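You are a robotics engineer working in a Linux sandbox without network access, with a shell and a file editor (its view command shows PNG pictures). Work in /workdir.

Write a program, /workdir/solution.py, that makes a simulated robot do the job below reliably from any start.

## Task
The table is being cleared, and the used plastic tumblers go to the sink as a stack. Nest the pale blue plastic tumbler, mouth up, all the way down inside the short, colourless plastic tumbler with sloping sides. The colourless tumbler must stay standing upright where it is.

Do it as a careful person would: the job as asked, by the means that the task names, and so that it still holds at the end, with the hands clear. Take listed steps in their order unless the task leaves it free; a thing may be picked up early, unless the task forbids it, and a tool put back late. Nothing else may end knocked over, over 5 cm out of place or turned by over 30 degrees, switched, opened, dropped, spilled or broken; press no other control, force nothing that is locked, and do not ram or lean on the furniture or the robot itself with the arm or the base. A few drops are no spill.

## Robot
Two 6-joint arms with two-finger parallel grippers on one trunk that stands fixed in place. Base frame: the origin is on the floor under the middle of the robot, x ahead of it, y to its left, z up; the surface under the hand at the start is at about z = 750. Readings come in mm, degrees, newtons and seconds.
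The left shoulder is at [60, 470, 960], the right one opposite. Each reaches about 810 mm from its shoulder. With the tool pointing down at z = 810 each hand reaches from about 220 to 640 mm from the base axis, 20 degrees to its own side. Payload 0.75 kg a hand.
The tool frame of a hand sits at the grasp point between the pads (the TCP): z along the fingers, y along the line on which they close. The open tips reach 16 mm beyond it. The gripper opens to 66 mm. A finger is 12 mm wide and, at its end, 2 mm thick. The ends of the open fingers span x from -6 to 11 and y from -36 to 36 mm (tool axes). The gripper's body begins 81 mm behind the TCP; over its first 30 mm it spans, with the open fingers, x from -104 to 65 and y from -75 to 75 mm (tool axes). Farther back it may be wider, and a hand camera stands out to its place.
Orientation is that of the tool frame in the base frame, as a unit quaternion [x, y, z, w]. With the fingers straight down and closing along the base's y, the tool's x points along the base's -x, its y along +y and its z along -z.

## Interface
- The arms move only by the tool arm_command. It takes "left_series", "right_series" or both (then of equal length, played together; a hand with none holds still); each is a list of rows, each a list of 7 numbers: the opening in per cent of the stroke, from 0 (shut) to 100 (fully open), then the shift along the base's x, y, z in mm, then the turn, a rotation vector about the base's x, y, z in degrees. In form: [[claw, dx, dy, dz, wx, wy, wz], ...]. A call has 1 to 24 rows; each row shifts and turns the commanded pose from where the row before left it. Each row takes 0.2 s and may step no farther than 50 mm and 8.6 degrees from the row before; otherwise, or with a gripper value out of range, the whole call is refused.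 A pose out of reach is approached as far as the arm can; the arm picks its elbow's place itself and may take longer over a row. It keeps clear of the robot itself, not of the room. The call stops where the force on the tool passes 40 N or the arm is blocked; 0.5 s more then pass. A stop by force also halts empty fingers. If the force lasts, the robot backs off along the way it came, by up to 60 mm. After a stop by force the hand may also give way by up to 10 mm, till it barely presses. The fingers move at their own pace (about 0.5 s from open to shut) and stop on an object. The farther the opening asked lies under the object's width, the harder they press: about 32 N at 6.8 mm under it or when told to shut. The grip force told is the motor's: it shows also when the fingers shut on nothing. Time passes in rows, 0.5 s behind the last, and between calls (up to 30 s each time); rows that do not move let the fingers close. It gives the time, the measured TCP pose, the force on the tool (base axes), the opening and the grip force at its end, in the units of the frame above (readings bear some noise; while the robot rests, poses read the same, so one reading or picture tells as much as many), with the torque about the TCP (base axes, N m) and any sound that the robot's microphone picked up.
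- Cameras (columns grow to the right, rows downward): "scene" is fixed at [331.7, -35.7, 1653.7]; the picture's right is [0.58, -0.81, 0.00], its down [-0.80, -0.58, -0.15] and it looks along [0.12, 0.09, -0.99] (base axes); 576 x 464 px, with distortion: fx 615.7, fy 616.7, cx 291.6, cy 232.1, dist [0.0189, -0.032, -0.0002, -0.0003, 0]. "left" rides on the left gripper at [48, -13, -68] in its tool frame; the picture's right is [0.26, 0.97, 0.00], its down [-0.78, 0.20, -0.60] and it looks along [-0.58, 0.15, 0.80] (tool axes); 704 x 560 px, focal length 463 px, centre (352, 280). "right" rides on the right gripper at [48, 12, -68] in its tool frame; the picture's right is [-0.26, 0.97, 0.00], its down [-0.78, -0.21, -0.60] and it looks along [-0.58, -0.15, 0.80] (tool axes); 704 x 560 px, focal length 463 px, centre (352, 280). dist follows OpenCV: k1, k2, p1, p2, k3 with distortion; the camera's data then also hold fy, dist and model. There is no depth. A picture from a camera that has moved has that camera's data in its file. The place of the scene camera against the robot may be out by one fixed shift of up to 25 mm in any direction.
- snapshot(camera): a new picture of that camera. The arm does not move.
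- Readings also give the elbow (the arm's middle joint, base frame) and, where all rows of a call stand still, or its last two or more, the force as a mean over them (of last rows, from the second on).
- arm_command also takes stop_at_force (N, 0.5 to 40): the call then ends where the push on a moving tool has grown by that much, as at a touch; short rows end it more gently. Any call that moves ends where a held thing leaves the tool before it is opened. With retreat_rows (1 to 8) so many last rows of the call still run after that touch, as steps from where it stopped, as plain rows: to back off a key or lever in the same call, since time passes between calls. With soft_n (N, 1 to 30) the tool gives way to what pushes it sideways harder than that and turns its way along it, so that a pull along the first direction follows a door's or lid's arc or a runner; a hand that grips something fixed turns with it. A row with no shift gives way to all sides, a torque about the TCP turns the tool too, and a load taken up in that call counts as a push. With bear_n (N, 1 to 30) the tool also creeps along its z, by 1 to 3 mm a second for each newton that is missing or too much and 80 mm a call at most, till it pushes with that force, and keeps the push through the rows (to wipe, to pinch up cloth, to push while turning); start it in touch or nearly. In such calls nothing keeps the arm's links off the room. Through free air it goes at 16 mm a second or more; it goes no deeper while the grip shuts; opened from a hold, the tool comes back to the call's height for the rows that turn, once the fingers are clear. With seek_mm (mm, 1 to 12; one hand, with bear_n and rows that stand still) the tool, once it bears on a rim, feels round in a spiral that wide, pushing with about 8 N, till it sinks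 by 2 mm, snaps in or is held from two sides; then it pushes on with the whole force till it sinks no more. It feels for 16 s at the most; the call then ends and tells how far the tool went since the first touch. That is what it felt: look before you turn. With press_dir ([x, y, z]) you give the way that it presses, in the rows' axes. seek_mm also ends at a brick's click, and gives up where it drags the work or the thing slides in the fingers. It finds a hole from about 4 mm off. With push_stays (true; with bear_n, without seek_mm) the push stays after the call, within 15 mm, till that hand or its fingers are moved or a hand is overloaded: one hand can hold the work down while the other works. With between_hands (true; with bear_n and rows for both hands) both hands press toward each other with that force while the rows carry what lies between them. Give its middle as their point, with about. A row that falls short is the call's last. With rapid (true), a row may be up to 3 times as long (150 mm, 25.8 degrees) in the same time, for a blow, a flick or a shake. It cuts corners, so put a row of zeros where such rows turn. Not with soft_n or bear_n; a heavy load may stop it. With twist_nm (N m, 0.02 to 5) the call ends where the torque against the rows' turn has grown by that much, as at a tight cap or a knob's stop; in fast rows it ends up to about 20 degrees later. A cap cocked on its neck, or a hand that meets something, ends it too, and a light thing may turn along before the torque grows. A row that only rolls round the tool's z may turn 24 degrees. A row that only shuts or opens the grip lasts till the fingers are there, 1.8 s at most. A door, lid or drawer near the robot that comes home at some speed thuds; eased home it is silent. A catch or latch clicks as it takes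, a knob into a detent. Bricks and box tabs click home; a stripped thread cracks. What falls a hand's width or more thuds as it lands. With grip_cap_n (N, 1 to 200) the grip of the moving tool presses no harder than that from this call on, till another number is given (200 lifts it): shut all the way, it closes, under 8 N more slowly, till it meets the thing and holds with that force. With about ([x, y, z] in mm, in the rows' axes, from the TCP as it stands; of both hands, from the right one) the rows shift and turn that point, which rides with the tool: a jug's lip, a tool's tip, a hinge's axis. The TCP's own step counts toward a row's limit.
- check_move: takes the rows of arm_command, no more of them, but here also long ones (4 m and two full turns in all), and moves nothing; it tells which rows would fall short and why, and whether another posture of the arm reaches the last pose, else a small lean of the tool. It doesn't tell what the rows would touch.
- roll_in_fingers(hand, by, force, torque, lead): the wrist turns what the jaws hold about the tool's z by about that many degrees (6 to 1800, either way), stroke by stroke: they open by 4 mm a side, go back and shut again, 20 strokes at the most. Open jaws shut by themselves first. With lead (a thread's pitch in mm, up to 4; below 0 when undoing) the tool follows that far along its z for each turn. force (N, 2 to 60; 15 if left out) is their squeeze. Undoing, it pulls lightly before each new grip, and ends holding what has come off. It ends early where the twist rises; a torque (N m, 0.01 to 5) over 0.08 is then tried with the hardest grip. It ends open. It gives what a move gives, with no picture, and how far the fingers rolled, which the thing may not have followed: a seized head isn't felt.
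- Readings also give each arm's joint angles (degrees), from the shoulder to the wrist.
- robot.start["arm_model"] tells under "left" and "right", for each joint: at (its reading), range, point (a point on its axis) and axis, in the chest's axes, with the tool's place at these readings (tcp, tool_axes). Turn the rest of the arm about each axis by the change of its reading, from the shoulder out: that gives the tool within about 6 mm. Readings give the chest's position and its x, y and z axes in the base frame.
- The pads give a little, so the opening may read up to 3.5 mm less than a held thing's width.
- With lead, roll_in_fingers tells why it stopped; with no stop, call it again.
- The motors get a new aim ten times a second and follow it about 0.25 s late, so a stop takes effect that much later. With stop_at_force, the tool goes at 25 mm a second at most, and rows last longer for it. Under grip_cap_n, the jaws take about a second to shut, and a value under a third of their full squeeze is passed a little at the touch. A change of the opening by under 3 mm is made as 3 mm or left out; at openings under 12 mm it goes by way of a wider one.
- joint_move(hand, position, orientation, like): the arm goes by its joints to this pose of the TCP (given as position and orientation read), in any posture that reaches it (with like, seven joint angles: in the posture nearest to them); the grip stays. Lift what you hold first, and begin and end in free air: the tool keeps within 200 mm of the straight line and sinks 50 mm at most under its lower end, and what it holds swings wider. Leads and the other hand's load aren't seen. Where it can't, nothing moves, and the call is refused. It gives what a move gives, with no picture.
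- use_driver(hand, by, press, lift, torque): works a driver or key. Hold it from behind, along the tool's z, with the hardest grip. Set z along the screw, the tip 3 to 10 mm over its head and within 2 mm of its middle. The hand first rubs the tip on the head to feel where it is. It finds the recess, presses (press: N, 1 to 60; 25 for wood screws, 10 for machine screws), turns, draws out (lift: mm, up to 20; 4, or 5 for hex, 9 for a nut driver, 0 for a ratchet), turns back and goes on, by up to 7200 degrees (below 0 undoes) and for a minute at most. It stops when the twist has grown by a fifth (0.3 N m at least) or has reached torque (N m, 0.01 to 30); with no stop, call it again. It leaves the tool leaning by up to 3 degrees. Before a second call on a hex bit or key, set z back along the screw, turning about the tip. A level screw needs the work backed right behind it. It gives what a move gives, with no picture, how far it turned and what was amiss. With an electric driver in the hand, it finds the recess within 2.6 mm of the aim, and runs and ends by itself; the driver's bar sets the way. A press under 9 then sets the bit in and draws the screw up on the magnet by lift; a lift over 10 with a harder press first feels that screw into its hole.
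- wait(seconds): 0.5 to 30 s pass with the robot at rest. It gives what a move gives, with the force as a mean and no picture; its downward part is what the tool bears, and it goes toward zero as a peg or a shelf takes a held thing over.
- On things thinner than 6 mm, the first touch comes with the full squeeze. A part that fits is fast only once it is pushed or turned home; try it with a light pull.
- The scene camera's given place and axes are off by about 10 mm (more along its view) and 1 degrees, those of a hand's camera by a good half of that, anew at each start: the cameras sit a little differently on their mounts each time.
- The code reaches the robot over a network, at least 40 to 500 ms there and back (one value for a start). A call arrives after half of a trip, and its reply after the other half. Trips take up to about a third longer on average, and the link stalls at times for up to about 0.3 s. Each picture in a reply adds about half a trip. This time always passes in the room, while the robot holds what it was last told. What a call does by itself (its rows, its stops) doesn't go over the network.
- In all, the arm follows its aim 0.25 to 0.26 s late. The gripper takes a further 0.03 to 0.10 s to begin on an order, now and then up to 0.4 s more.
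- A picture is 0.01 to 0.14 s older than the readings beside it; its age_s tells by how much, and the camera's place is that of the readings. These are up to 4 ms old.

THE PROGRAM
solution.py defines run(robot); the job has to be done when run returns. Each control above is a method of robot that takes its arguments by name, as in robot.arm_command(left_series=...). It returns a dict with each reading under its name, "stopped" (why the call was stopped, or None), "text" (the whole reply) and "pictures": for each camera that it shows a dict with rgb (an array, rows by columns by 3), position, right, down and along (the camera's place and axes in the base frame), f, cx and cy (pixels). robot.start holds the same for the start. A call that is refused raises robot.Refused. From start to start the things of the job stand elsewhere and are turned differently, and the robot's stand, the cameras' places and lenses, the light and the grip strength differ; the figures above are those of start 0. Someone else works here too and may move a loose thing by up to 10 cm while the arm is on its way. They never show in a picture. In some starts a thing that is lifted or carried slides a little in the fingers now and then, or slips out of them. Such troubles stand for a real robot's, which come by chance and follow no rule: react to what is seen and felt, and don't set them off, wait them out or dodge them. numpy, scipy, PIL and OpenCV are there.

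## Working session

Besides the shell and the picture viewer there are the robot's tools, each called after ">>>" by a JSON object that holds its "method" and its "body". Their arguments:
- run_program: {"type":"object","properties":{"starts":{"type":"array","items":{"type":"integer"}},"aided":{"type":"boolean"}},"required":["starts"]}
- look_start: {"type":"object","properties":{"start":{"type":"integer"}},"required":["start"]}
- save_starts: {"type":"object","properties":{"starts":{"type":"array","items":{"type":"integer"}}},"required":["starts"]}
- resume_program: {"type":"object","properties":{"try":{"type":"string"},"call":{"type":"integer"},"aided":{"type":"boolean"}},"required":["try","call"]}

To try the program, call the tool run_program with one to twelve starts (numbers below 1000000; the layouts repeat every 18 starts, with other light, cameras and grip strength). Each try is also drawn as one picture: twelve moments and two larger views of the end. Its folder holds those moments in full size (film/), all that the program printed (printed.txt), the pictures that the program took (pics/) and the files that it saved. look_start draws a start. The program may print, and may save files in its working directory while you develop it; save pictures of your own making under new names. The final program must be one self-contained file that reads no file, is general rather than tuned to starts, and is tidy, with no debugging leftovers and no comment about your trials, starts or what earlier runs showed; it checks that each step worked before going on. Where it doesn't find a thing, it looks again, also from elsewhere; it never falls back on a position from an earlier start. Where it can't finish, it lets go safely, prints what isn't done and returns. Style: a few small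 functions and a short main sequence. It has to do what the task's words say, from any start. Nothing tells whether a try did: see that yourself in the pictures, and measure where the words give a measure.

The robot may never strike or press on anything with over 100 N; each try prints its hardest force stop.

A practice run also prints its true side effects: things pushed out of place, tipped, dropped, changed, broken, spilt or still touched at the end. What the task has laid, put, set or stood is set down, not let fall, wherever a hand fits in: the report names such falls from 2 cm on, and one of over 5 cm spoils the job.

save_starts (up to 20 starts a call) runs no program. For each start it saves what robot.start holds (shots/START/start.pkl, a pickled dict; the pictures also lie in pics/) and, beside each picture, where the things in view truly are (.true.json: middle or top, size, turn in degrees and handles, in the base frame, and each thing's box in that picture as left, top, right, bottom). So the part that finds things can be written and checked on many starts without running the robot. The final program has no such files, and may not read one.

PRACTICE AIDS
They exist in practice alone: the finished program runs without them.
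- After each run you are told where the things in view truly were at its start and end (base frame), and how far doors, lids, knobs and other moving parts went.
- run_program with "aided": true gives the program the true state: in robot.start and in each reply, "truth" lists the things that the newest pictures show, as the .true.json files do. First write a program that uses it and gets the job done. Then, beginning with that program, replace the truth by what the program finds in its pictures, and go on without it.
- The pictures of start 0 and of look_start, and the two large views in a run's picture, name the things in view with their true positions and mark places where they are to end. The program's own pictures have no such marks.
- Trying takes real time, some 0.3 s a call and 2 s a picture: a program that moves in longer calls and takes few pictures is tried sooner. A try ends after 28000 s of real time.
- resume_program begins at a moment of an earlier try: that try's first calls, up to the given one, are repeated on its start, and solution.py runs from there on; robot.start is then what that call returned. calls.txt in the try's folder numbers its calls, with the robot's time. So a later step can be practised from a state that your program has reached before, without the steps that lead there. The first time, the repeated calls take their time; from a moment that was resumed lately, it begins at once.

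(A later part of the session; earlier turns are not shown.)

```bash
cd /workdir && ls && ls runs && cat dev/build.sh && cat dev/hook.py && wc -l dev/main.py && sed -n 1,330p dev/main.py
```

```text
dev
pics
runs
shots
solution.py
start0
v
002_start1
005_start12
005_start6
006_start0
006_start1
006_start5
cd /workdir; cat dev/main.py dev/hook.py > solution.py


import pickle, time, traceback
np.set_printoptions(precision=1, suppress=True, linewidth=250)
_last = {}
def _fmt(a):
    if isinstance(a, np.ndarray):
        return '[' + ' '.join(f'{x:.2f}' if np.abs(a).max() <= 1 else f'{x:.1f}' for x in a.ravel()) + ']'
    if isinstance(a, float): return f'{a:.1f}'
    if isinstance(a, tuple): return '(' + ' '.join(map(_fmt, a)) + ')'
    return str(a)
def log(*a, truth=0):
    t = ''
    if truth and _last.get('truth'):
        T = {o['name'].split()[0]: o for o in _last['truth']}
        if 'blue' in T and 'short' in T:
            b, s = T['blue'], T['short']
            t = f"| T mid {np.array(b['centre']) - np.r_[s['centre'][:2], 802.5]} tilt {b['tilt']} {s['tilt']} s {s['centre'][:2]}"
    _lines.append(' '.join([f"{_last.get('n', 0)}@{_last.get('clock', 0)}", *map(_fmt, a), t]))
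_lines = []
class _Proxy:
    def __init__(s, r): s._r = r; s.start = r.start; s.Refused = r.Refused; s.calls = []
    def __getattr__(s, n):
        f = getattr(s._r, n)
        def g(**k):
            try: out = f(**k)
            except Exception as e:
                log('REFUSED', n, e); raise
            s.calls.append((n, k, {a: b for a, b in out.items() if a != 'pictures'}))
            _last.update(clock=out.get('clock'), n=len(s.calls))
            if out.get('pictures'): _last['truth'] = out.get('truth')
            if out.get('stopped'): log('STOPPED', n, out['stopped'])
            if 'sound' in out['text'] or 'heard' in out['text']: log('SOUND', [l for l in out['text'].split('\n') if 'sound' in l or 'heard' in l])
            return out
        return g
_run = run
def run(robot):
    p = _Proxy(robot)
    try: _run(p)
    except Exception: _lines.append(traceback.format_exc()[-600:]); print(_lines[-1][-200:])
    pickle.dump(p.calls, open('calls.pkl', 'wb'))
    open('log.txt', 'w').write('\n'.join(_lines) + '\n')
649 dev/main.py
"""Nest the pale blue tumbler in the short colourless one.

One hand pinches the blue tumbler's wall and carries it; the camera of the other hand
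watches both tumblers and steers it in. Lengths are in mm, in the base frame.
"""
from collections import namedtuple
from itertools import product

import cv2
import numpy as np
from scipy.spatial.transform import Rotation

UP = np.array([0.0, 0.0, 1.0])
TABLE = 750.0

# A tumbler's height, its bright rim and floor ring as (radius, height), and its outer wall.
Shape = namedtuple("Shape", "name height rim ring wall")
BLUE = Shape("blue", 105.0, (34.25, 104.0), (20.25, 2.8), ((25.6, 1.4), (31.35, 72.0)))
CLEAR = Shape("colourless", 85.0, (34.25, 84.0), (20.3, 3.0), ((25.45, 1.6), (31.25, 58.0)))
RIM, RING, WALL = 0, 1, 2

SEAT = 32.0            # the blue foot wedges on the colourless wall this far above the table
CARRY_HEIGHT = 122.0   # of the blue foot above the table
BITES = {20: 22.0, 30: 19.0, 40: 14.5, 50: 11.5}   # lean of the tool: depth of its tips in the mouth
EASY = 12.0            # degrees to spare in every joint are enough
# Points on the outside of the fingers and the gripper's body, in the tool frame.
GRIPPER = np.array([(x, y, z) for z in (-81, -130) for x, y in
                    ((-104, -40), (-104, 40), (-40, -75), (-40, 75), (-40, 0), (65, -75), (65, 75))]
                   + [(-10, y, z) for y, z in ((-25, 16), (25, 16), (-45, -30), (45, -30))], float)
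# The corners of an open finger's silhouette in its own camera, in the tool frame.
FINGER = np.array([(-5.7, 33, -14.9), (-1.2, 33, 15.1), (9.2, 33, 15.1), (9.2, 35, 15.1), (14, 41.2, -4.9)])

# A tumbler as seen: the middle of its foot, its axis, and the share of each outline that showed.
Sight = namedtuple("Sight", "foot axis seen")


def unit(v):
    return v / np.linalg.norm(v, axis=-1, keepdims=True)


def angle(a, b):
    return np.degrees(np.arccos(np.clip(a @ b, -1, 1)))


def turn_onto(a, b):
    """The shortest rotation that takes direction a to direction b."""
    return Rotation.align_vectors([b], [a])[0].as_matrix()


# ---------------------------------------------------------------- seeing

class View:
    """A picture with its camera. Plastic shows best against wood in the blue channel."""

    def __init__(self, picture):
        self.data = picture
        self.eye = np.array(picture["position"], float)
        self.axes = np.array([picture[k] for k in ("right", "down", "along")], float)
        self.rgb = cv2.GaussianBlur(picture["rgb"].astype(np.float32), (0, 0), 0.7)
        blue = self.rgb[..., 2]
        self.light = np.log(blue + 0.5 * np.median(blue) + 5)

    def project(self, points):
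        local = (points - self.eye) @ self.axes.T
        xy = local[..., :2] / np.maximum(local[..., 2:], 1.0)
        k1, k2 = self.data.get("dist", (0, 0))[:2]
        r2 = np.minimum((xy ** 2).sum(-1, keepdims=True), 1.0)
        focal = self.data["f"], self.data.get("fy", self.data["f"])
        return xy * (1 + k1 * r2 + k2 * r2 ** 2) * focal + (self.data["cx"], self.data["cy"]) - 0.5

    def scale(self, points):
        """Pixels to the mm at these points."""
        return self.data["f"] / np.maximum((points - self.eye) @ self.axes[2], 30.0)

    def shows(self, pixels):
        return ((pixels > 2) & (pixels < np.array(self.light.shape[::-1]) - 3)).all(-1)


def sample(image, pixels):
    return cv2.remap(image, pixels.astype(np.float32), None, cv2.INTER_LINEAR,
                     borderMode=cv2.BORDER_REPLICATE)


def outline(view, shape, feet, axis, count):
    """Points, tangents and kinds along the rim, floor ring and silhouette, for each foot."""
    towards = view.eye - feet
    height = (towards @ axis)[:, None]
    across = towards - height * axis
    distance = np.linalg.norm(across, axis=1, keepdims=True) + 1e-6
    front = (across / distance)[:, None]
    side = np.cross(axis, front)
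    (r0, z0), (r1, z1) = shape.wall
    slope = (r1 - r0) / (z1 - z0)
    graze = np.arccos(np.minimum((r0 + slope * (height - z0)) / distance, 1.0))

    def arc(radius, z, turn):
        cos, sin = np.cos(turn)[..., None], np.sin(turn)[..., None]
        return feet[:, None] + z * axis + radius * (cos * front + sin * side), cos * side - sin * front

    def flank(sign):
        (low, _), (high, _) = arc(r0, z0, sign * graze), arc(r1, z1, sign * graze)
        share = np.linspace(0.1, 0.95, count // 4)[:, None]
        return low + share * (high - low), sign * unit(high - low) * np.ones_like(share)

    parts = [arc(*shape.rim, np.arange(count) * 2 * np.pi / count),
             arc(*shape.ring, np.arange(count // 2) * 4 * np.pi / count),
             arc(r0, z0, graze * np.linspace(-0.8, 0.8, count // 4)), flank(1), flank(-1)]
    kinds = np.repeat([RIM, RING, WALL], [count, count // 2, 3 * (count // 4)])
    points, tangents = (np.concatenate(part, axis=1) for part in zip(*parts))
    return points, tangents, kinds


def in_picture(view, points, tangents):
    """Pixels of outline points, and the outline's normals there, pointing out of the tumbler."""
    pixels = view.project(points)
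    along = unit(view.project(points + 0.1 * tangents) - pixels + 1e-9)
    return pixels, along[..., ::-1] * (-1, 1)


def contrast(image, pixels, steps, kinds):
    """How well pixels lie on a bright line (rim, ring) or on the edge of a brighter body."""
    inner, middle, outer = (sample(image, pixels + k * steps) for k in (-1, 0, 1))
    line = middle - (inner + outer) / 2 - 0.3 * np.abs(inner - outer)
    edge = sample(image, pixels - 0.5 * steps) - sample(image, pixels + 0.5 * steps)
    return np.where(kinds == WALL, edge, line)


def best_feet(view, shape, feet, axis, keep):
    """The few distinct places among feet where the tumbler's outline matches best."""
    feet = feet[view.shows(view.project(feet + shape.height * axis))
                | view.shows(view.project(feet))]
    if not len(feet):
        return []
    image = cv2.GaussianBlur(view.light, (0, 0), max(0.6, np.median(view.scale(feet))))
    scores = []
    for batch in np.array_split(feet, len(feet) // 5000 + 1):
        points, tangents, kinds = outline(view, shape, batch, axis, 24)
        pixels, normals = in_picture(view, points, tangents)
        steps = normals * np.maximum(2.5, 4 * view.scale(points))[..., None]
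        match = np.clip(contrast(image, pixels, steps, kinds), -0.03, 0.08) * view.shows(pixels)
        scores.append(match @ np.array([1.0, 0.7, 0.5])[kinds])
    scores, found = np.concatenate(scores), []
    while len(found) < keep and scores.max() > 0:
        found.append(feet[scores.argmax()])
        pixels = view.project(feet + shape.height * axis)
        near = np.linalg.norm(pixels - pixels[scores.argmax()], axis=1) < 8 * view.scale(found[-1])
        scores[near] = 0
    return found


def nearest_edges(view, points, tangents, kinds, reach):
    """For each outline point: its pixel, its normal, the way to the edge and the edge's strength."""
    pixels, normals = in_picture(view, points, tangents)
    scale = view.scale(points)
    offsets = np.linspace(-1, 1, 41) * np.maximum(reach * scale, 1.5)[:, None]
    probes = pixels[:, None] + offsets[..., None] * normals[:, None]
    steps = (normals * np.maximum(2.0, 1.8 * scale)[:, None])[:, None]
    beside = normals[:, None, ::-1] * (-1, 1)
    match = np.mean([contrast(view.light, probes + k * beside, steps, kinds[:, None])
                     for k in (-1.5, 0, 1.5)], axis=0)
    peak = (match * (1 - 0.3 * np.linspace(-1, 1, 41) ** 2)).argmax(1)
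    rows = np.arange(len(points))
    strength = match[rows, peak] * ((peak > 0) & (peak < 40) & view.shows(pixels))
    return pixels, normals, offsets[rows, peak], strength


def fit(view, shape, foot, axis, lean=6.0):
    """Refine a tumbler's place, and its axis by about lean degrees, on the picture's edges."""
    first_axis = axis
    for reach in (6, 5, 4, 3, 2, 2, 1.5, 1.5):
        points, tangents, kinds = outline(view, shape, foot[None], axis, 96)
        points, tangents = points[0], tangents[0]
        pixels, normals, way, strength = nearest_edges(view, points, tangents, kinds, reach)
        tilts = np.linalg.svd(axis[None])[2][1:]
        middle = foot + shape.height / 2 * axis
        motions = [*np.eye(3), *(np.radians(np.cross(t, points - middle)) for t in tilts)]
        slopes = np.array([((view.project(points + m) - pixels) * normals).sum(1) for m in motions]).T
        slack = np.maximum(0.5, 0.15 * reach * view.scale(points))
        prior = np.array([20, 20, 20, lean, lean]) ** -2.0
        pull = np.r_[0, 0, 0, np.degrees(tilts @ np.cross(axis, first_axis))]
        step = np.zeros(5)
        for _ in range(6):
            miss = (way - slopes @ step) / slack
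            weights = np.clip(strength / 0.08, 0, 1) / (1 + miss ** 2) ** 1.5 / slack ** 2
            step = np.linalg.solve((slopes.T * weights) @ slopes + np.diag(prior),
                                   (slopes.T * weights) @ way + prior * pull)
        axis = Rotation.from_rotvec(step[3:] @ tilts, degrees=True).apply(axis)
        foot = middle + step[:3] - shape.height / 2 * axis
    good = (np.abs(miss) < 1.5) & (strength > 0.03)
    return Sight(foot, axis, np.array([good[kinds == k].mean() for k in (RIM, RING, WALL)]))


def grid(*spans):
    """All combinations of (from, to, step)."""
    ticks = [np.arange(low, high + 1e-6, step) for low, high, step in spans]
    return np.stack(np.meshgrid(*ticks), -1).reshape(-1, len(spans))


def convincing(sight):
    return sight.seen[RIM] > 0.5 and sight.seen.sum() > 1.65


def best_sight(view, shape, guesses, spread):
    """The best fit within spread of any of the guessed (foot, axis)."""
    sights = []
    for foot, axis in guesses:
        ray = np.linalg.svd(unit(foot + shape.height / 2 * axis - view.eye)[None])[2]
        depth = min(spread, 20)
        feet = foot + grid((-depth, depth, depth / 2), *[(-spread, spread, 2.5)] * 2) @ ray
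        starts = [foot] + best_feet(view, shape, feet, axis, 2)
        sights += [fit(view, shape, start, axis) for start in starts]
    sight = max(sights, key=lambda found: found.seen.sum())
    return fit(view, shape, sight.foot, sight.axis)


def find_near(view, shape, foot, axis, spread):
    """The tumbler near an expected place and axis, or None."""
    sight = fit(view, shape, foot, axis)
    if sight.seen.sum() < 2.3:
        middle = foot + shape.height / 2 * axis
        tilts = np.array([(0, 0), (5, 0), (-5, 0), (0, 5), (0, -5)]) @ np.linalg.svd(axis[None])[2][1:]
        axes = Rotation.from_rotvec(tilts, degrees=True).apply(axis)
        sight = best_sight(view, shape, [(middle - shape.height / 2 * a, a) for a in axes], spread)
    return sight if convincing(sight) else None


def camera_offset(view, position, rotation):
    """How far, in the tool frame, the open fingers appear from where the given mount puts them."""
    share = np.linspace(0.08, 0.92, 10)[:, None]
    points = np.concatenate([FINGER[i] + share * (FINGER[i + 1] - FINGER[i]) for i in (0, 1, 3)])
    tangents = np.repeat(unit(np.diff(FINGER, axis=0))[[0, 1, 3]], len(share), axis=0)
    points, tangents = np.r_[points, points * (1, -1, 1)], np.r_[tangents, tangents * (-1, 1, -1)]
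    warmth = 2 * np.log(view.rgb[..., 0] + 8) - np.log(view.rgb[..., 2] + 8)
    offset = np.zeros(3)
    for step, count in ((2.0, 10), (0.8, 6), (0.3, 6)):
        offsets = offset + grid(*[(-count * step, count * step, step)] * 3)
        pixels, normals = in_picture(view, position + (points + offsets[:, None]) @ rotation.T,
                                     tangents @ rotation.T)
        image, steps = cv2.GaussianBlur(warmth, (0, 0), 2.5 * step), (4 * step + 1) * normals
        scores = np.tanh((sample(image, pixels - steps) - sample(image, pixels + steps)) / 0.5).mean(1)
        offset = offsets[scores.argmax()]
    return offset, scores.max()


def tint(view, shape, sight):
    """How much bluer it is just inside the silhouette than just outside."""
    pixels = view.project(outline(view, shape, sight.foot[None], sight.axis, 48)[0][0])
    hull = cv2.convexHull(pixels.astype(np.float32))[:, 0]
    middle = view.project(sight.foot + 0.6 * shape.height * sight.axis)
    colours = np.log(sample(view.rgb, middle + np.multiply.outer([0.85, 1.15], hull - middle)) + 3)
    inside, outside = colours[..., 2] - colours[..., 0]
    return np.median(inside - 0.5 * outside)


def standing_tumblers(view, fixed_camera):
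    """The tumblers standing anywhere on the table in this picture, by shape."""
    lean, heights = (1.5, (0, 0, 1)) if fixed_camera else (6.0, (-15, 15, 15))
    feet = grid((130, 700, 2.5), (-470, 470, 2.5), heights) + TABLE * UP
    found = []
    for foot in best_feet(view, CLEAR, feet, UP, 5) + best_feet(view, BLUE, feet, UP, 5):
        shape, sight = max(((s, fit(view, s, foot, UP, lean)) for s in (CLEAR, BLUE)),
                           key=lambda pair: pair[1].seen.sum())
        if not convincing(sight):
            continue
        top = sight.foot + shape.height * sight.axis
        clear, blue = (fit(view, s, top - s.height * sight.axis, sight.axis, lean) for s in (CLEAR, BLUE))
        blueness = (tint(view, shape, sight) - 0.2 + 0.2 * (blue.seen.sum() - clear.seen.sum())
                    + 0.02 * (angle(clear.axis, UP) - angle(blue.axis, UP)))
        found.append((sight.seen.sum(), BLUE, blue) if blueness > 0 else (sight.seen.sum(), CLEAR, clear))
    return {shape: on_table(sight.foot) for _, shape, sight in sorted(found, key=lambda f: f[0])}


def on_table(point):
    return np.array([point[0], point[1], TABLE])


# ---------------------------------------------------------------- moving

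class Trouble(Exception):
    """A step did not work."""


class Hand:
    """One arm with its gripper and camera."""

    def __init__(self, robot, name):
        self.robot, self.name, self.side = robot, name, 1 if name == "left" else -1
        self.shoulder = np.array([60.0, 470.0 * self.side, 960.0])
        self.claw, self.offset = 100.0, np.zeros(3)
        self.read(robot.start)

    def read(self, reply):
        self.position = np.array(reply[self.name + "_position"])
        self.rotation = Rotation.from_quat(reply[self.name + "_orientation"]).as_matrix()
        self.opening = reply[self.name + "_opening"]
        return reply

    def view(self):
        view = View(self.robot.snapshot(camera=self.name)["pictures"][self.name])
        view.eye -= self.rotation @ self.offset
        return view

    def calibrate(self):
        """Find the camera's true place on the hand from the open fingers in its picture."""
        self.offset = np.zeros(3)
        self.offset, score = camera_offset(self.view(), self.position, self.rotation)
        log("offset", self.offset, score * 100)

    def play(self, rows):
        for first in range(0, len(rows), 24):
            reply = self.read(self.robot.arm_command(**{self.name + "_series": rows[first:first + 24]}))
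            if reply["stopped"]:
                raise Trouble(f"the {self.name} hand was stopped: {reply['stopped']}")

    def shift(self, way, turn=np.eye(3), pace=30.0):
        """Shift and turn the tool, by at most pace in a row."""
        turn = Rotation.from_matrix(turn).as_rotvec(degrees=True)
        count = int(max(np.linalg.norm(way) / pace, np.linalg.norm(turn) / 7)) + 1
        self.play([[self.claw, *(np.r_[way, turn] / count).tolist()]] * count)

    def move(self, position, rotation, within=None, pace=30.0):
        """Go straight to a pose; with within, make up for the soft joints till that near."""
        for _ in range(3):
            self.shift(position - self.position, rotation @ self.rotation.T, pace)
            if within is None or np.linalg.norm(position - self.position) < within:
                return

    def swing(self, position, rotation):
        """Go to a pose by the joints, through free air."""
        reply = self.read(self.robot.joint_move(
```

```bash
cd /workdir && sed -n 330,900p dev/main.py
```

```text
        reply = self.read(self.robot.joint_move(
            hand=self.name, position=position.tolist(),
            orientation=Rotation.from_matrix(rotation).as_quat().tolist(),
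            like=self.joints(position, rotation)[0].tolist()))
        if reply["stopped"]:
            raise Trouble(f"the {self.name} hand was stopped: {reply['stopped']}")

    def grip(self, opening):
        self.claw = 100.0 * opening / 66
        self.play([[self.claw, 0, 0, 0, 0, 0, 0]] * 3)

    def holds(self):
        return self.claw == 0 and self.opening > 1.5

    def joints(self, position, rotation):
        """Joint angles for a pose, and the length that the arm has to spare there."""
        upper, fore = 305.9, 300.0
        wrist = position - 199.7 * rotation[:, 2] - self.shoulder
        span = np.clip(np.linalg.norm(wrist), 50, upper + fore - 0.1)
        waist = np.arctan2(wrist[1], wrist[0])
        lift = (np.arctan2(np.hypot(*wrist[:2]), wrist[2])
                - np.arccos((upper ** 2 + span ** 2 - fore ** 2) / (2 * upper * span)))
        bend = np.arccos((span ** 2 - upper ** 2 - fore ** 2) / (2 * upper * fore))
        forearm = Rotation.from_euler("ZY", [waist, lift + bend])
        roll, pitch, spin = (forearm.inv() * Rotation.from_matrix(rotation)).as_euler("ZYZ")
        angles = np.degrees([waist, lift, 0, bend, roll, pitch, spin])
        angles[[0, 4, 6]] *= -self.side
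        return angles + (0, -11.2, 0, 11.2, 0, 0, 0), upper + fore - np.linalg.norm(wrist)

    def ease(self, position, rotation):
        """Roughly the degrees left to the nearest joint limit or singular posture."""
        (_, lift, _, bend, roll, pitch, spin), spare = self.joints(position, rotation)
        return min((spare - 8) / 2.5, 66 - lift, lift + 60, 165 - bend, 120 - abs(roll),
                   pitch - 10, 120 - pitch, 170 - abs(spin))

    def aimed(self, eye, target):
        """The pose that puts the camera at eye, looking at target, with the hand above it."""
        along = unit(target - eye)
        right = unit(np.cross(UP, along))
        mount = np.array([[0.256, 0.967, 0], [-0.775, 0.205, -0.597], [-0.577, 0.153, 0.802]])
        mount *= np.outer([self.side, 1, 1], [1, self.side, 1])
        axes = np.column_stack([right, np.cross(along, right), along])
        rotation = Rotation.from_matrix(axes @ mount).as_matrix()
        return eye - rotation @ (47.7, -12.7 * self.side, -68.2), rotation

    def park(self):
        """Up and out to its own side, fingers down and open."""
        self.claw = 100.0
        if self.position[2] < 1000:
            self.shift((1020 - self.position[2]) * UP)
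        self.swing(np.array([320.0, 380.0 * self.side, 1090.0]), np.diag([-1.0, 1.0, -1.0]))


# ---------------------------------------------------------------- planning

# How a hand holds the blue tumbler: its foot and axis in the tool frame, and the sign of the last joint.
Grasp = namedtuple("Grasp", "hand foot axis wind")


def pinch(hand, lean, wind):
    """A grasp on the wall at the hand's own side, leaning with the camera over the mouth.

    The more the fingers lean, the less deep they go: on a long arc of wall the tumbler would turn.
    """
    bite, flare = BITES[lean], np.radians(3.5)
    sin, cos = np.sin(np.radians(lean)), np.cos(np.radians(lean))
    up, ahead, outward = np.array([sin, 0, -cos]), np.array([cos, 0, sin]), np.array([0, -hand.side, 0])
    back, front = bite * np.tan(np.radians(lean + 8.5)), 10.4 * cos
    rim = FINGER[1] * (1, 0, 1) + bite * up + (front - back) / 2 * ahead
    axis = np.cos(flare) * up - np.sin(flare) * outward
    return Grasp(hand, rim - 32.5 * hand.side * np.cross(axis, ahead) - BLUE.height * axis, axis, wind)


def held_pose(grasp, foot, heading):
    """The tool's pose when the grasped tumbler is upright at foot, the fingers along heading."""
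    ahead = unit(np.cross((0, -1, 0), grasp.axis))
    in_tool = np.array([ahead, np.cross(grasp.axis, ahead), grasp.axis])
    rotation = Rotation.from_euler("z", heading, degrees=True).as_matrix() @ in_tool
    return foot - rotation @ grasp.foot, rotation


def best_heading(grasp, foot, other=None):
    """The ease and heading that suit best from foot up to the carrying height, clear of other."""
    hand, options = grasp.hand, []
    bearing = np.degrees(np.arctan2(*(foot - hand.shoulder)[1::-1]))
    for swerve in range(-100, 101, 10):
        position, rotation = held_pose(grasp, foot, bearing + swerve)
        poses = [(position + rise * UP, rotation) for rise in (0, TABLE + CARRY_HEIGHT - foot[2])]
        ease = min(min(hand.ease(*pose), grasp.wind * hand.joints(*pose)[0][6]) for pose in poses)
        if other is not None:
            body = position + GRIPPER @ rotation.T - other
            gaps = np.maximum(np.hypot(body[:, 0], body[:, 1]) - 35, body[:, 2] - CLEAR.height)
            ease = min(ease, gaps.min() - 8)
        options.append((min(ease, EASY) - abs(swerve - 30 * hand.side) / 100, bearing + swerve))
    return max(options)


def best_grasp(hands, blue, goal, clear):
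    """The merit of the best grasp for a carry from blue to goal, and that grasp."""
    options = []
    for hand, lean, wind in product(hands, BITES, (-1, 1)):
        grasp = pinch(hand, lean, wind)
        ease = min(best_heading(grasp, blue, clear)[0],
                   best_heading(grasp, goal, None if goal[2] > TABLE else clear)[0])
        options.append((ease - ((lean - 20) / 11) ** 2 - (wind > 0), grasp))
    return max(options, key=lambda option: option[0])


def free_spots(clear):
    """Places in the middle of the table, away from the colourless tumbler."""
    spots = grid((340, 440, 50), (-160, 160, 80), (TABLE, TABLE, 1))
    return spots[np.linalg.norm(spots - clear, axis=1) > 150]


def plan(hands, blue, clear):
    """A grasp and where to carry: to the seat, or to a spot from which the other hand goes on."""
    seat = clear + SEAT * UP
    merit, grasp = best_grasp(hands, blue, seat, clear)
    options = [(merit + 6, grasp, seat)]
    if merit < 4:
        for spot in free_spots(clear):
            merit, grasp = best_grasp(hands, blue, spot, clear)
            options.append((min(merit, best_grasp(hands, spot, seat, clear)[0]), grasp, spot))
    log("plan", blue, clear, [round(o[0], 1) for o in options])
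    return max(options, key=lambda option: option[0])[1:]


def watch_pose(watcher, clear, heading):
    """A pose for the free hand's camera to see both tumblers from beside the carrying hand."""
    options = []
    for bearing in range(0, 360, 10):
        way = np.array([np.cos(np.radians(bearing)), np.sin(np.radians(bearing)), 0])
        eye = clear + 235 * way + 270 * UP
        pose = watcher.aimed(eye, clear + 105 * UP)
        apart = (watcher.side * (bearing - heading)) % 360
        ease = min(watcher.ease(*pose), (eye[0] - 200) / 4, apart, (125 - apart) / 2)
        options.append((min(ease, EASY) + 3 * way[1] * watcher.side, pose))
    return max(options, key=lambda option: option[0])[1]


# ---------------------------------------------------------------- steps

def survey(robot, hands, wanted, picture=None):
    """Where the wanted tumblers stand: by the scene camera, then from elsewhere."""
    def scene():
        return View(robot.snapshot(camera="scene")["pictures"]["scene"])

    found = standing_tumblers(View(picture) if picture else scene(), True)
    free = [hand for hand in hands if not hand.holds()]
    if not found.keys() >= wanted:
        for hand in free:
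            hand.park()
        found |= standing_tumblers(scene(), True)
    for (x, y), hand in product(((420, 100), (300, -50), (520, -100)), free):
        if found.keys() >= wanted:
            break
        hand.swing(*hand.aimed(np.array([330.0, 280.0 * hand.side, 1170.0]),
                               np.array([x, y * hand.side, TABLE + 50])))
        found = standing_tumblers(hand.view(), False) | found
        hand.park()
    if not found.keys() >= wanted:
        raise Trouble("a tumbler was not seen standing on the table")
    return found


def pick_up(grasp, blue, clear):
    """Pinch the blue tumbler's wall, steered by the hand's own camera, and lift it.

    Gives the place where its foot was, as this arm reckons it.
    """
    hand = grasp.hand
    heading = best_heading(grasp, blue, clear)[1]
    position, rotation = held_pose(grasp, blue, heading)
    hand.swing(position + (CARRY_HEIGHT + 10) * UP, rotation)
    hand.calibrate()
    sight, spread = Sight(blue, UP, None), 55
    for _ in range(10):
        sight = find_near(hand.view(), BLUE, sight.foot, sight.axis, spread)
        if sight is None:
            raise Trouble("the blue tumbler is not where it was seen")
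        level = turn_onto(sight.axis, UP)
        foot = hand.position + level @ (sight.foot - hand.position)
        position, rotation = held_pose(grasp, foot, heading)
        height, miss = hand.position[2] - position[2], np.linalg.norm((position - hand.position)[:2])
        log("pick", position - hand.position, sight.axis * 57.3, sight.seen)
        if height < 2.5 and miss < 4:
            break
        hand.claw, spread = 60.0, 25
        if height > 15 and (height > 65 or miss > 6):
            rise = 50 if miss < 15 else 70
        else:
            rise = 0 if height < 15 else 6
        hand.move(position + rise * UP, level.T @ rotation, pace=15)
    else:
        raise Trouble("the fingers did not get to the blue tumbler's wall")
    hand.grip(0)
    log("shut", hand.opening)
    if not hand.holds():
        raise Trouble("the fingers shut on nothing")
    hand.move(hand.position + (TABLE + CARRY_HEIGHT - blue[2]) * UP, hand.rotation, within=12)
    return foot


def check_grasp(grasp):
    """The grasp as the hand's own camera shows it now."""
    hand = grasp.hand
    if not hand.holds():
        raise Trouble("the blue tumbler slipped out of the fingers")
    view = hand.view()
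    for swings in ((0,), range(-30, 31, 6)):
        turns = [hand.rotation @ Rotation.from_euler("y", s, degrees=True).as_matrix() for s in swings]
        sight = best_sight(view, BLUE, [(hand.position + t @ grasp.foot, t @ grasp.axis) for t in turns], 8)
        seen = grasp._replace(foot=(sight.foot - hand.position) @ hand.rotation, axis=sight.axis @ hand.rotation)
        log("grasp", hand.opening, seen.foot + 105 * seen.axis - grasp.foot - 105 * grasp.axis,
            Rotation.from_matrix(turn_onto(grasp.axis, seen.axis)).as_rotvec(degrees=True), sight.seen)
        if sight.seen[RIM] > 0.5:
            return seen
    return grasp


def carry_over(grasp, goal, other=None):
    """Carry the blue tumbler, upright, to above goal. Gives the heading there."""
    heading = best_heading(grasp, goal, other)[1]
    grasp.hand.move(*held_pose(grasp, on_table(goal) + CARRY_HEIGHT * UP, heading), within=15)
    return heading


def let_go(hand):
    hand.grip(24)
    hand.shift(90 * UP, pace=15)


def set_down(grasp, spot, clear):
    """Stand the held tumbler on the table at spot."""
    heading = carry_over(grasp, spot, clear)
    grasp = check_grasp(grasp)
    for rise in (25, -4):
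        grasp.hand.move(*held_pose(grasp, spot + rise * UP, heading), pace=12 if rise > 0 else 6)
    let_go(grasp.hand)


def lower_in(grasp, watcher, target):
    """Bring the held tumbler upright over the colourless one and down to its seat.

    The steps keep going downward, which keeps the play of the joints taken up.
    """
    hand = grasp.hand
    error, skew, spread, heights = np.zeros(3), np.eye(3), 45, []
    for _ in range(20):
        view = watcher.view()
        foot, axis = hand.position + hand.rotation @ grasp.foot, hand.rotation @ grasp.axis
        blue = find_near(view, BLUE, foot + error, skew @ axis, spread)
        if blue is None:
            raise Trouble("the blue tumbler is not seen in the fingers")
        error, skew, spread = blue.foot - foot, turn_onto(axis, blue.axis), 20
        now = find_near(view, CLEAR, target.foot, target.axis, 20)
        if (blue.foot - target.foot) @ target.axis > CLEAR.height + 3:
            if now is None:
                raise Trouble("the colourless tumbler is no longer where it was")
            target = now
        level = turn_onto(target.axis, UP)
        offset = level @ (blue.foot - target.foot)
        height, miss, tilt = offset[2], np.linalg.norm(offset[:2]), angle(blue.axis, target.axis)
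        log("lower", offset, level @ blue.axis * 57.3, blue.seen, None if now is None else (now.foot - target.foot, now.seen), truth=1)
        heights.append(height)
        if height < SEAT + 1 or (height < SEAT + 10 and heights[-3:][0] - height < 1):
            return target
        gap = height - CLEAR.height
        if gap > 20 or (gap > 0 and (miss > 3.5 or tilt > 2.5)):
            goal = CLEAR.height + (30 if miss > 20 or tilt > 8 or gap < 7 else max(gap / 2.2, 4))
        else:
            goal = max(min(SEAT - 1, height - 3), height - 20)
        turn = turn_onto(level @ blue.axis, UP)
        lever = hand.position - foot
        hand.shift(goal * UP - offset + turn @ lever - lever, turn, pace=10)
    raise Trouble("the blue tumbler did not go down")


def nested(watcher, target):
    """Whether the watcher sees the blue tumbler seated in the upright colourless one."""
    view = watcher.view()
    clear = find_near(view, CLEAR, target.foot, target.axis, 25)
    blue = clear and find_near(view, BLUE, clear.foot + SEAT * clear.axis, clear.axis, 15)
    if blue is None:
        return False
    offset = turn_onto(clear.axis, UP) @ (blue.foot - clear.foot)
    log("end", offset, angle(blue.axis, clear.axis), clear.seen, blue.seen, truth=1)
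    return abs(offset[2] - SEAT) < 4 and np.linalg.norm(offset[:2]) < 6 and angle(clear.axis, UP) < 12


def attempt(robot, hands, picture):
    found = survey(robot, hands, {BLUE, CLEAR}, picture)
    blue, clear = found[BLUE], found[CLEAR]
    grasp, goal = plan(hands, blue, clear)
    log("grasp", grasp.hand.name, round(angle(grasp.axis, -UP)), grasp.wind, goal)
    watcher = hands[grasp.hand is hands[0]]
    watcher.park()
    foot = pick_up(grasp, blue, clear)
    grasp = check_grasp(grasp)
    if np.linalg.norm(foot - blue) < 45:
        clear = on_table(clear + foot - blue)
    if goal[2] == TABLE:
        set_down(grasp, goal + (foot - blue)[2] * UP, clear)
        grasp.hand.park()
        return False
    heading = carry_over(grasp, clear + SEAT * UP)
    watcher.swing(*watch_pose(watcher, clear, heading))
    grasp = check_grasp(grasp)
    target = find_near(watcher.view(), CLEAR, clear, UP, 60)
    if target is None:
        raise Trouble("the colourless tumbler is not where it was seen")
    target = lower_in(grasp, watcher, target)
    let_go(grasp.hand)
    return nested(watcher, target)


def run(robot):
    hands = Hand(robot, "left"), Hand(robot, "right")
    done = attempt(robot, hands, robot.start["pictures"]["scene"]) or attempt(robot, hands, None)
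    print("done", done)
```

>>> {"method": "run_program", "body": {"starts": [0,2,3,4,7,10], "aided": true}}

```text
start 0: the program ran to its end; ended at 84 s after 48 calls; force stops 0; side effects: beaker is still touched; beaker does not stay where it was left; picture: runs/007_start0/film.png
truly, at the start (base frame, mm): blue plastic tumbler middle [510.0, 181.0, 803.0], turned -12.0 degrees; short plastic tumbler middle [543.0, -73.0, 793.0], turned 19.0 degrees; rice crumb middle [607.0, -232.0, 753.0], turned 120.0 degrees; rice crumb middle [612.0, -276.0, 753.0], turned -90.0 degrees; rice crumb middle [600.0, -298.0, 753.0], turned 50.0 degrees; rice crumb middle [640.0, -252.0, 753.0], turned -20.0 degrees
truly, at the end (base frame, mm): blue plastic tumbler middle [549.0, -74.0, 927.0], turned -55.0 degrees; short plastic tumbler middle [543.0, -73.0, 793.0], turned 19.0 degrees; rice crumb middle [607.0, -232.0, 753.0], turned 120.0 degrees; rice crumb middle [600.0, -298.0, 753.0], turned 50.0 degrees; rice crumb middle [672.0, -264.0, 753.0], turned -170.0 degrees; dish rag middle [719.0, 214.0, 753.0], its own corners [[620.0, 320.0, 754.0], [702.0, 72.0, 754.0], [812.0, 109.0, 755.0], [734.0, 354.0, 753.0]], 99% lying open; dirty teaspoon middle [813.0, -246.0, 790.0], turned -104.0 degrees; blue pattern bowl middle [828.0, -215.0, 776.0], turned -90.0 degrees; dirty teaspoon middle [844.0, -247.0, 790.0], turned -64.0 degrees; flower mug middle [834.0, 64.0, 798.0], turned 73.0 degrees; dirty spoon middle [780.0, -361.0, 766.0], turned 1.0 degrees; swirl plate middle [760.0, -392.0, 761.0], turned -90.0 degrees; empty sachet middle [836.0, 210.0, 756.0], its own corners [[798.0, 220.0, 750.0], [836.0, 171.0, 751.0], [873.0,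 201.0, 750.0], [836.0, 249.0, 750.0]], 100% lying open
in(grasp, watcher, target)
  File "solution.py", line 583, in lower_in
    raise Trouble("the blue tumbler is not seen in the fingers")
<run_path>.Trouble: the blue tumbler is not seen in the fingers

start 2: the program ran to its end; ended at 36 s after 21 calls; force stops 0; side effects: beaker is still touched; picture: runs/007_start2/film.png
truly, at the start (base frame, mm): blue plastic tumbler middle [393.0, 159.0, 803.0], turned 131.0 degrees; short plastic tumbler middle [558.0, 10.0, 793.0], turned 5.0 degrees; rice crumb middle [607.0, -132.0, 753.0], turned 120.0 degrees
truly, at the end (base frame, mm): blue plastic tumbler middle [573.0, 11.0, 936.0], turned 121.0 degrees; short plastic tumbler middle [558.0, 10.0, 793.0], turned 5.0 degrees; rice crumb middle [607.0, -132.0, 753.0], turned 120.0 degrees; rice crumb middle [612.0, -176.0, 753.0], turned -90.0 degrees; rice crumb middle [600.0, -198.0, 753.0], turned 50.0 degrees; rice crumb middle [640.0, -152.0, 753.0], turned -20.0 degrees; rice crumb middle [672.0, -164.0, 753.0], turned -170.0 degrees; dirty spoon middle [780.0, -261.0, 766.0], turned 1.0 degrees; flower mug middle [834.0, 164.0, 798.0], turned 73.0 degrees; swirl plate middle [760.0, -292.0, 761.0], turned -90.0 degrees; blue pattern bowl middle [828.0, -115.0, 776.0], turned -90.0 degrees; dish rag middle [719.0, 314.0, 753.0], its own corners [[620.0, 420.0, 754.0], [702.0, 172.0, 754.0], [812.0, 209.0, 755.0], [734.0, 454.0, 753.0]], 99% lying open; empty sachet middle [836.0, 310.0, 756.0], its own corners [[798.0, 320.0, 750.0], [836.0, 271.0, 751.0], [873.0, 301.0, 750.0], [836.0, 349.0, 750.0]], 100% lying open
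in(grasp, watcher, target)
  File "solution.py", line 583, in lower_in
    raise Trouble("the blue tumbler is not seen in the fingers")
<run_path>.Trouble: the blue tumbler is not seen in the fingers

start 3: the program ran to its end; ended at 45 s after 36 calls; force stops 0; side effects: none; picture: runs/007_start3/film.png
truly, at the start (base frame, mm): blue plastic tumbler middle [411.0, 166.0, 803.0], turned -56.0 degrees; short plastic tumbler middle [320.0, -45.0, 793.0], turned -178.0 degrees; rice crumb middle [507.0, -232.0, 753.0], turned 120.0 degrees; rice crumb middle [540.0, -252.0, 753.0], turned -20.0 degrees; rice crumb middle [572.0, -264.0, 753.0], turned -170.0 degrees; dish rag middle [619.0, 214.0, 753.0], its own corners [[520.0, 320.0, 754.0], [602.0, 72.0, 754.0], [712.0, 109.0, 755.0], [634.0, 354.0, 753.0]], 99% lying open
truly, at the end (base frame, mm): blue plastic tumbler middle [320.0, -46.0, 835.0], turned -77.0 degrees; short plastic tumbler middle [320.0, -46.0, 793.0], turned -178.0 degrees; rice crumb middle [572.0, -264.0, 753.0], turned -170.0 degrees; dish rag middle [619.0, 214.0, 753.0], its own corners [[520.0, 320.0, 754.0], [602.0, 72.0, 754.0], [712.0, 109.0, 755.0], [634.0, 354.0, 753.0]], 99% lying open; flower mug middle [734.0, 64.0, 798.0], turned 73.0 degrees; dirty teaspoon middle [713.0, -246.0, 790.0], turned -104.0 degrees; swirl plate middle [660.0, -392.0, 761.0], turned -90.0 degrees
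done True

start 4: the program ran to its end; ended at 9 s after 4 calls; force stops 0; side effects: none; picture: runs/007_start4/film.png
truly, at the start (base frame, mm): blue plastic tumbler middle [450.0, 86.0, 803.0], turned -68.0 degrees; short plastic tumbler middle [268.0, -171.0, 793.0], turned -80.0 degrees; rice crumb middle [507.0, -232.0, 753.0], turned 120.0 degrees; dish rag middle [619.0, 214.0, 753.0], its own corners [[520.0, 320.0, 754.0], [602.0, 72.0, 754.0], [712.0, 109.0, 755.0], [634.0, 354.0, 753.0]], 99% lying open; rice crumb middle [512.0, -276.0, 753.0], turned -90.0 degrees; rice crumb middle [500.0, -298.0, 753.0], turned 50.0 degrees; rice crumb middle [540.0, -252.0, 753.0], turned -20.0 degrees; rice crumb middle [572.0, -264.0, 753.0], turned -170.0 degrees; flower mug middle [734.0, 64.0, 798.0], turned 73.0 degrees
truly, at the end (base frame, mm): blue plastic tumbler middle [450.0, 86.0, 803.0], turned -68.0 degrees; short plastic tumbler middle [268.0, -171.0, 793.0], turned -80.0 degrees; dish rag middle [619.0, 214.0, 753.0], its own corners [[520.0, 320.0, 754.0], [602.0, 72.0, 754.0], [712.0, 109.0, 755.0], [634.0, 354.0, 753.0]], 99% lying open; flower mug middle [734.0, 64.0, 798.0], turned 73.0 degrees; rice crumb middle [500.0, -298.0, 753.0], turned 50.0 degrees; rice crumb middle [512.0, -276.0, 753.0], turned -90.0 degrees; rice crumb middle [572.0, -264.0, 753.0], turned -170.0 degrees
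t = pick_up(grasp, blue, clear)
  File "solution.py", line 509, in pick_up
    raise Trouble("the blue tumbler is not where it was seen")
<run_path>.Trouble: the blue tumbler is not where it was seen

start 7: the program ran to its end; ended at 39 s after 20 calls; force stops 0; side effects: beaker is still touched; picture: runs/007_start7/film.png
truly, at the start (base frame, mm): blue plastic tumbler middle [382.0, 50.0, 803.0], turned -135.0 degrees; short plastic tumbler middle [321.0, -245.0, 793.0], turned 49.0 degrees; rice crumb middle [550.0, -298.0, 753.0], turned 50.0 degrees; rice crumb middle [562.0, -276.0, 753.0], turned -90.0 degrees; rice crumb middle [557.0, -232.0, 753.0], turned 120.0 degrees; rice crumb middle [590.0, -252.0, 753.0], turned -20.0 degrees; rice crumb middle [622.0, -264.0, 753.0], turned -170.0 degrees; dish rag middle [669.0, 214.0, 753.0], its own corners [[570.0, 320.0, 754.0], [652.0, 72.0, 754.0], [762.0, 109.0, 755.0], [684.0, 354.0, 753.0]], 99% lying open
truly, at the end (base frame, mm): blue plastic tumbler middle [329.0, -248.0, 934.0], turned -153.0 degrees; short plastic tumbler middle [321.0, -245.0, 793.0], turned 49.0 degrees; rice crumb middle [550.0, -298.0, 753.0], turned 50.0 degrees; rice crumb middle [562.0, -276.0, 753.0], turned -90.0 degrees; rice crumb middle [557.0, -232.0, 753.0], turned 120.0 degrees; rice crumb middle [590.0, -252.0, 753.0], turned -20.0 degrees; rice crumb middle [622.0, -264.0, 753.0], turned -170.0 degrees; dirty spoon middle [730.0, -361.0, 766.0], turned 0.0 degrees
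in(grasp, watcher, target)
  File "solution.py", line 583, in lower_in
    raise Trouble("the blue tumbler is not seen in the fingers")
<run_path>.Trouble: the blue tumbler is not seen in the fingers

start 10: the program ran to its end; ended at 18 s after 6 calls; force stops 0; side effects: none; picture: runs/007_start10/film.png
truly, at the start (base frame, mm): blue plastic tumbler middle [550.0, 90.0, 803.0], turned -145.0 degrees; short plastic tumbler middle [419.0, -188.0, 793.0], turned -105.0 degrees; rice crumb middle [607.0, -232.0, 753.0], turned 120.0 degrees; rice crumb middle [600.0, -298.0, 753.0], turned 50.0 degrees; rice crumb middle [612.0, -276.0, 753.0], turned -90.0 degrees; rice crumb middle [640.0, -252.0, 753.0], turned -20.0 degrees; rice crumb middle [672.0, -264.0, 753.0], turned -170.0 degrees
truly, at the end (base frame, mm): blue plastic tumbler middle [550.0, 90.0, 803.0], turned -145.0 degrees; short plastic tumbler middle [419.0, -188.0, 793.0], turned -105.0 degrees; dish rag middle [719.0, 214.0, 753.0], its own corners [[620.0, 320.0, 754.0], [702.0, 72.0, 754.0], [812.0, 109.0, 755.0], [734.0, 354.0, 753.0]], 99% lying open; rice crumb middle [607.0, -232.0, 753.0], turned 120.0 degrees; rice crumb middle [640.0, -252.0, 753.0], turned -20.0 degrees; rice crumb middle [600.0, -298.0, 753.0], turned 50.0 degrees; rice crumb middle [612.0, -276.0, 753.0], turned -90.0 degrees; rice crumb middle [672.0, -264.0, 753.0], turned -170.0 degrees
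t = pick_up(grasp, blue, clear)
  File "solution.py", line 509, in pick_up
    raise Trouble("the blue tumbler is not where it was seen")
<run_path>.Trouble: the blue tumbler is not where it was seen
```

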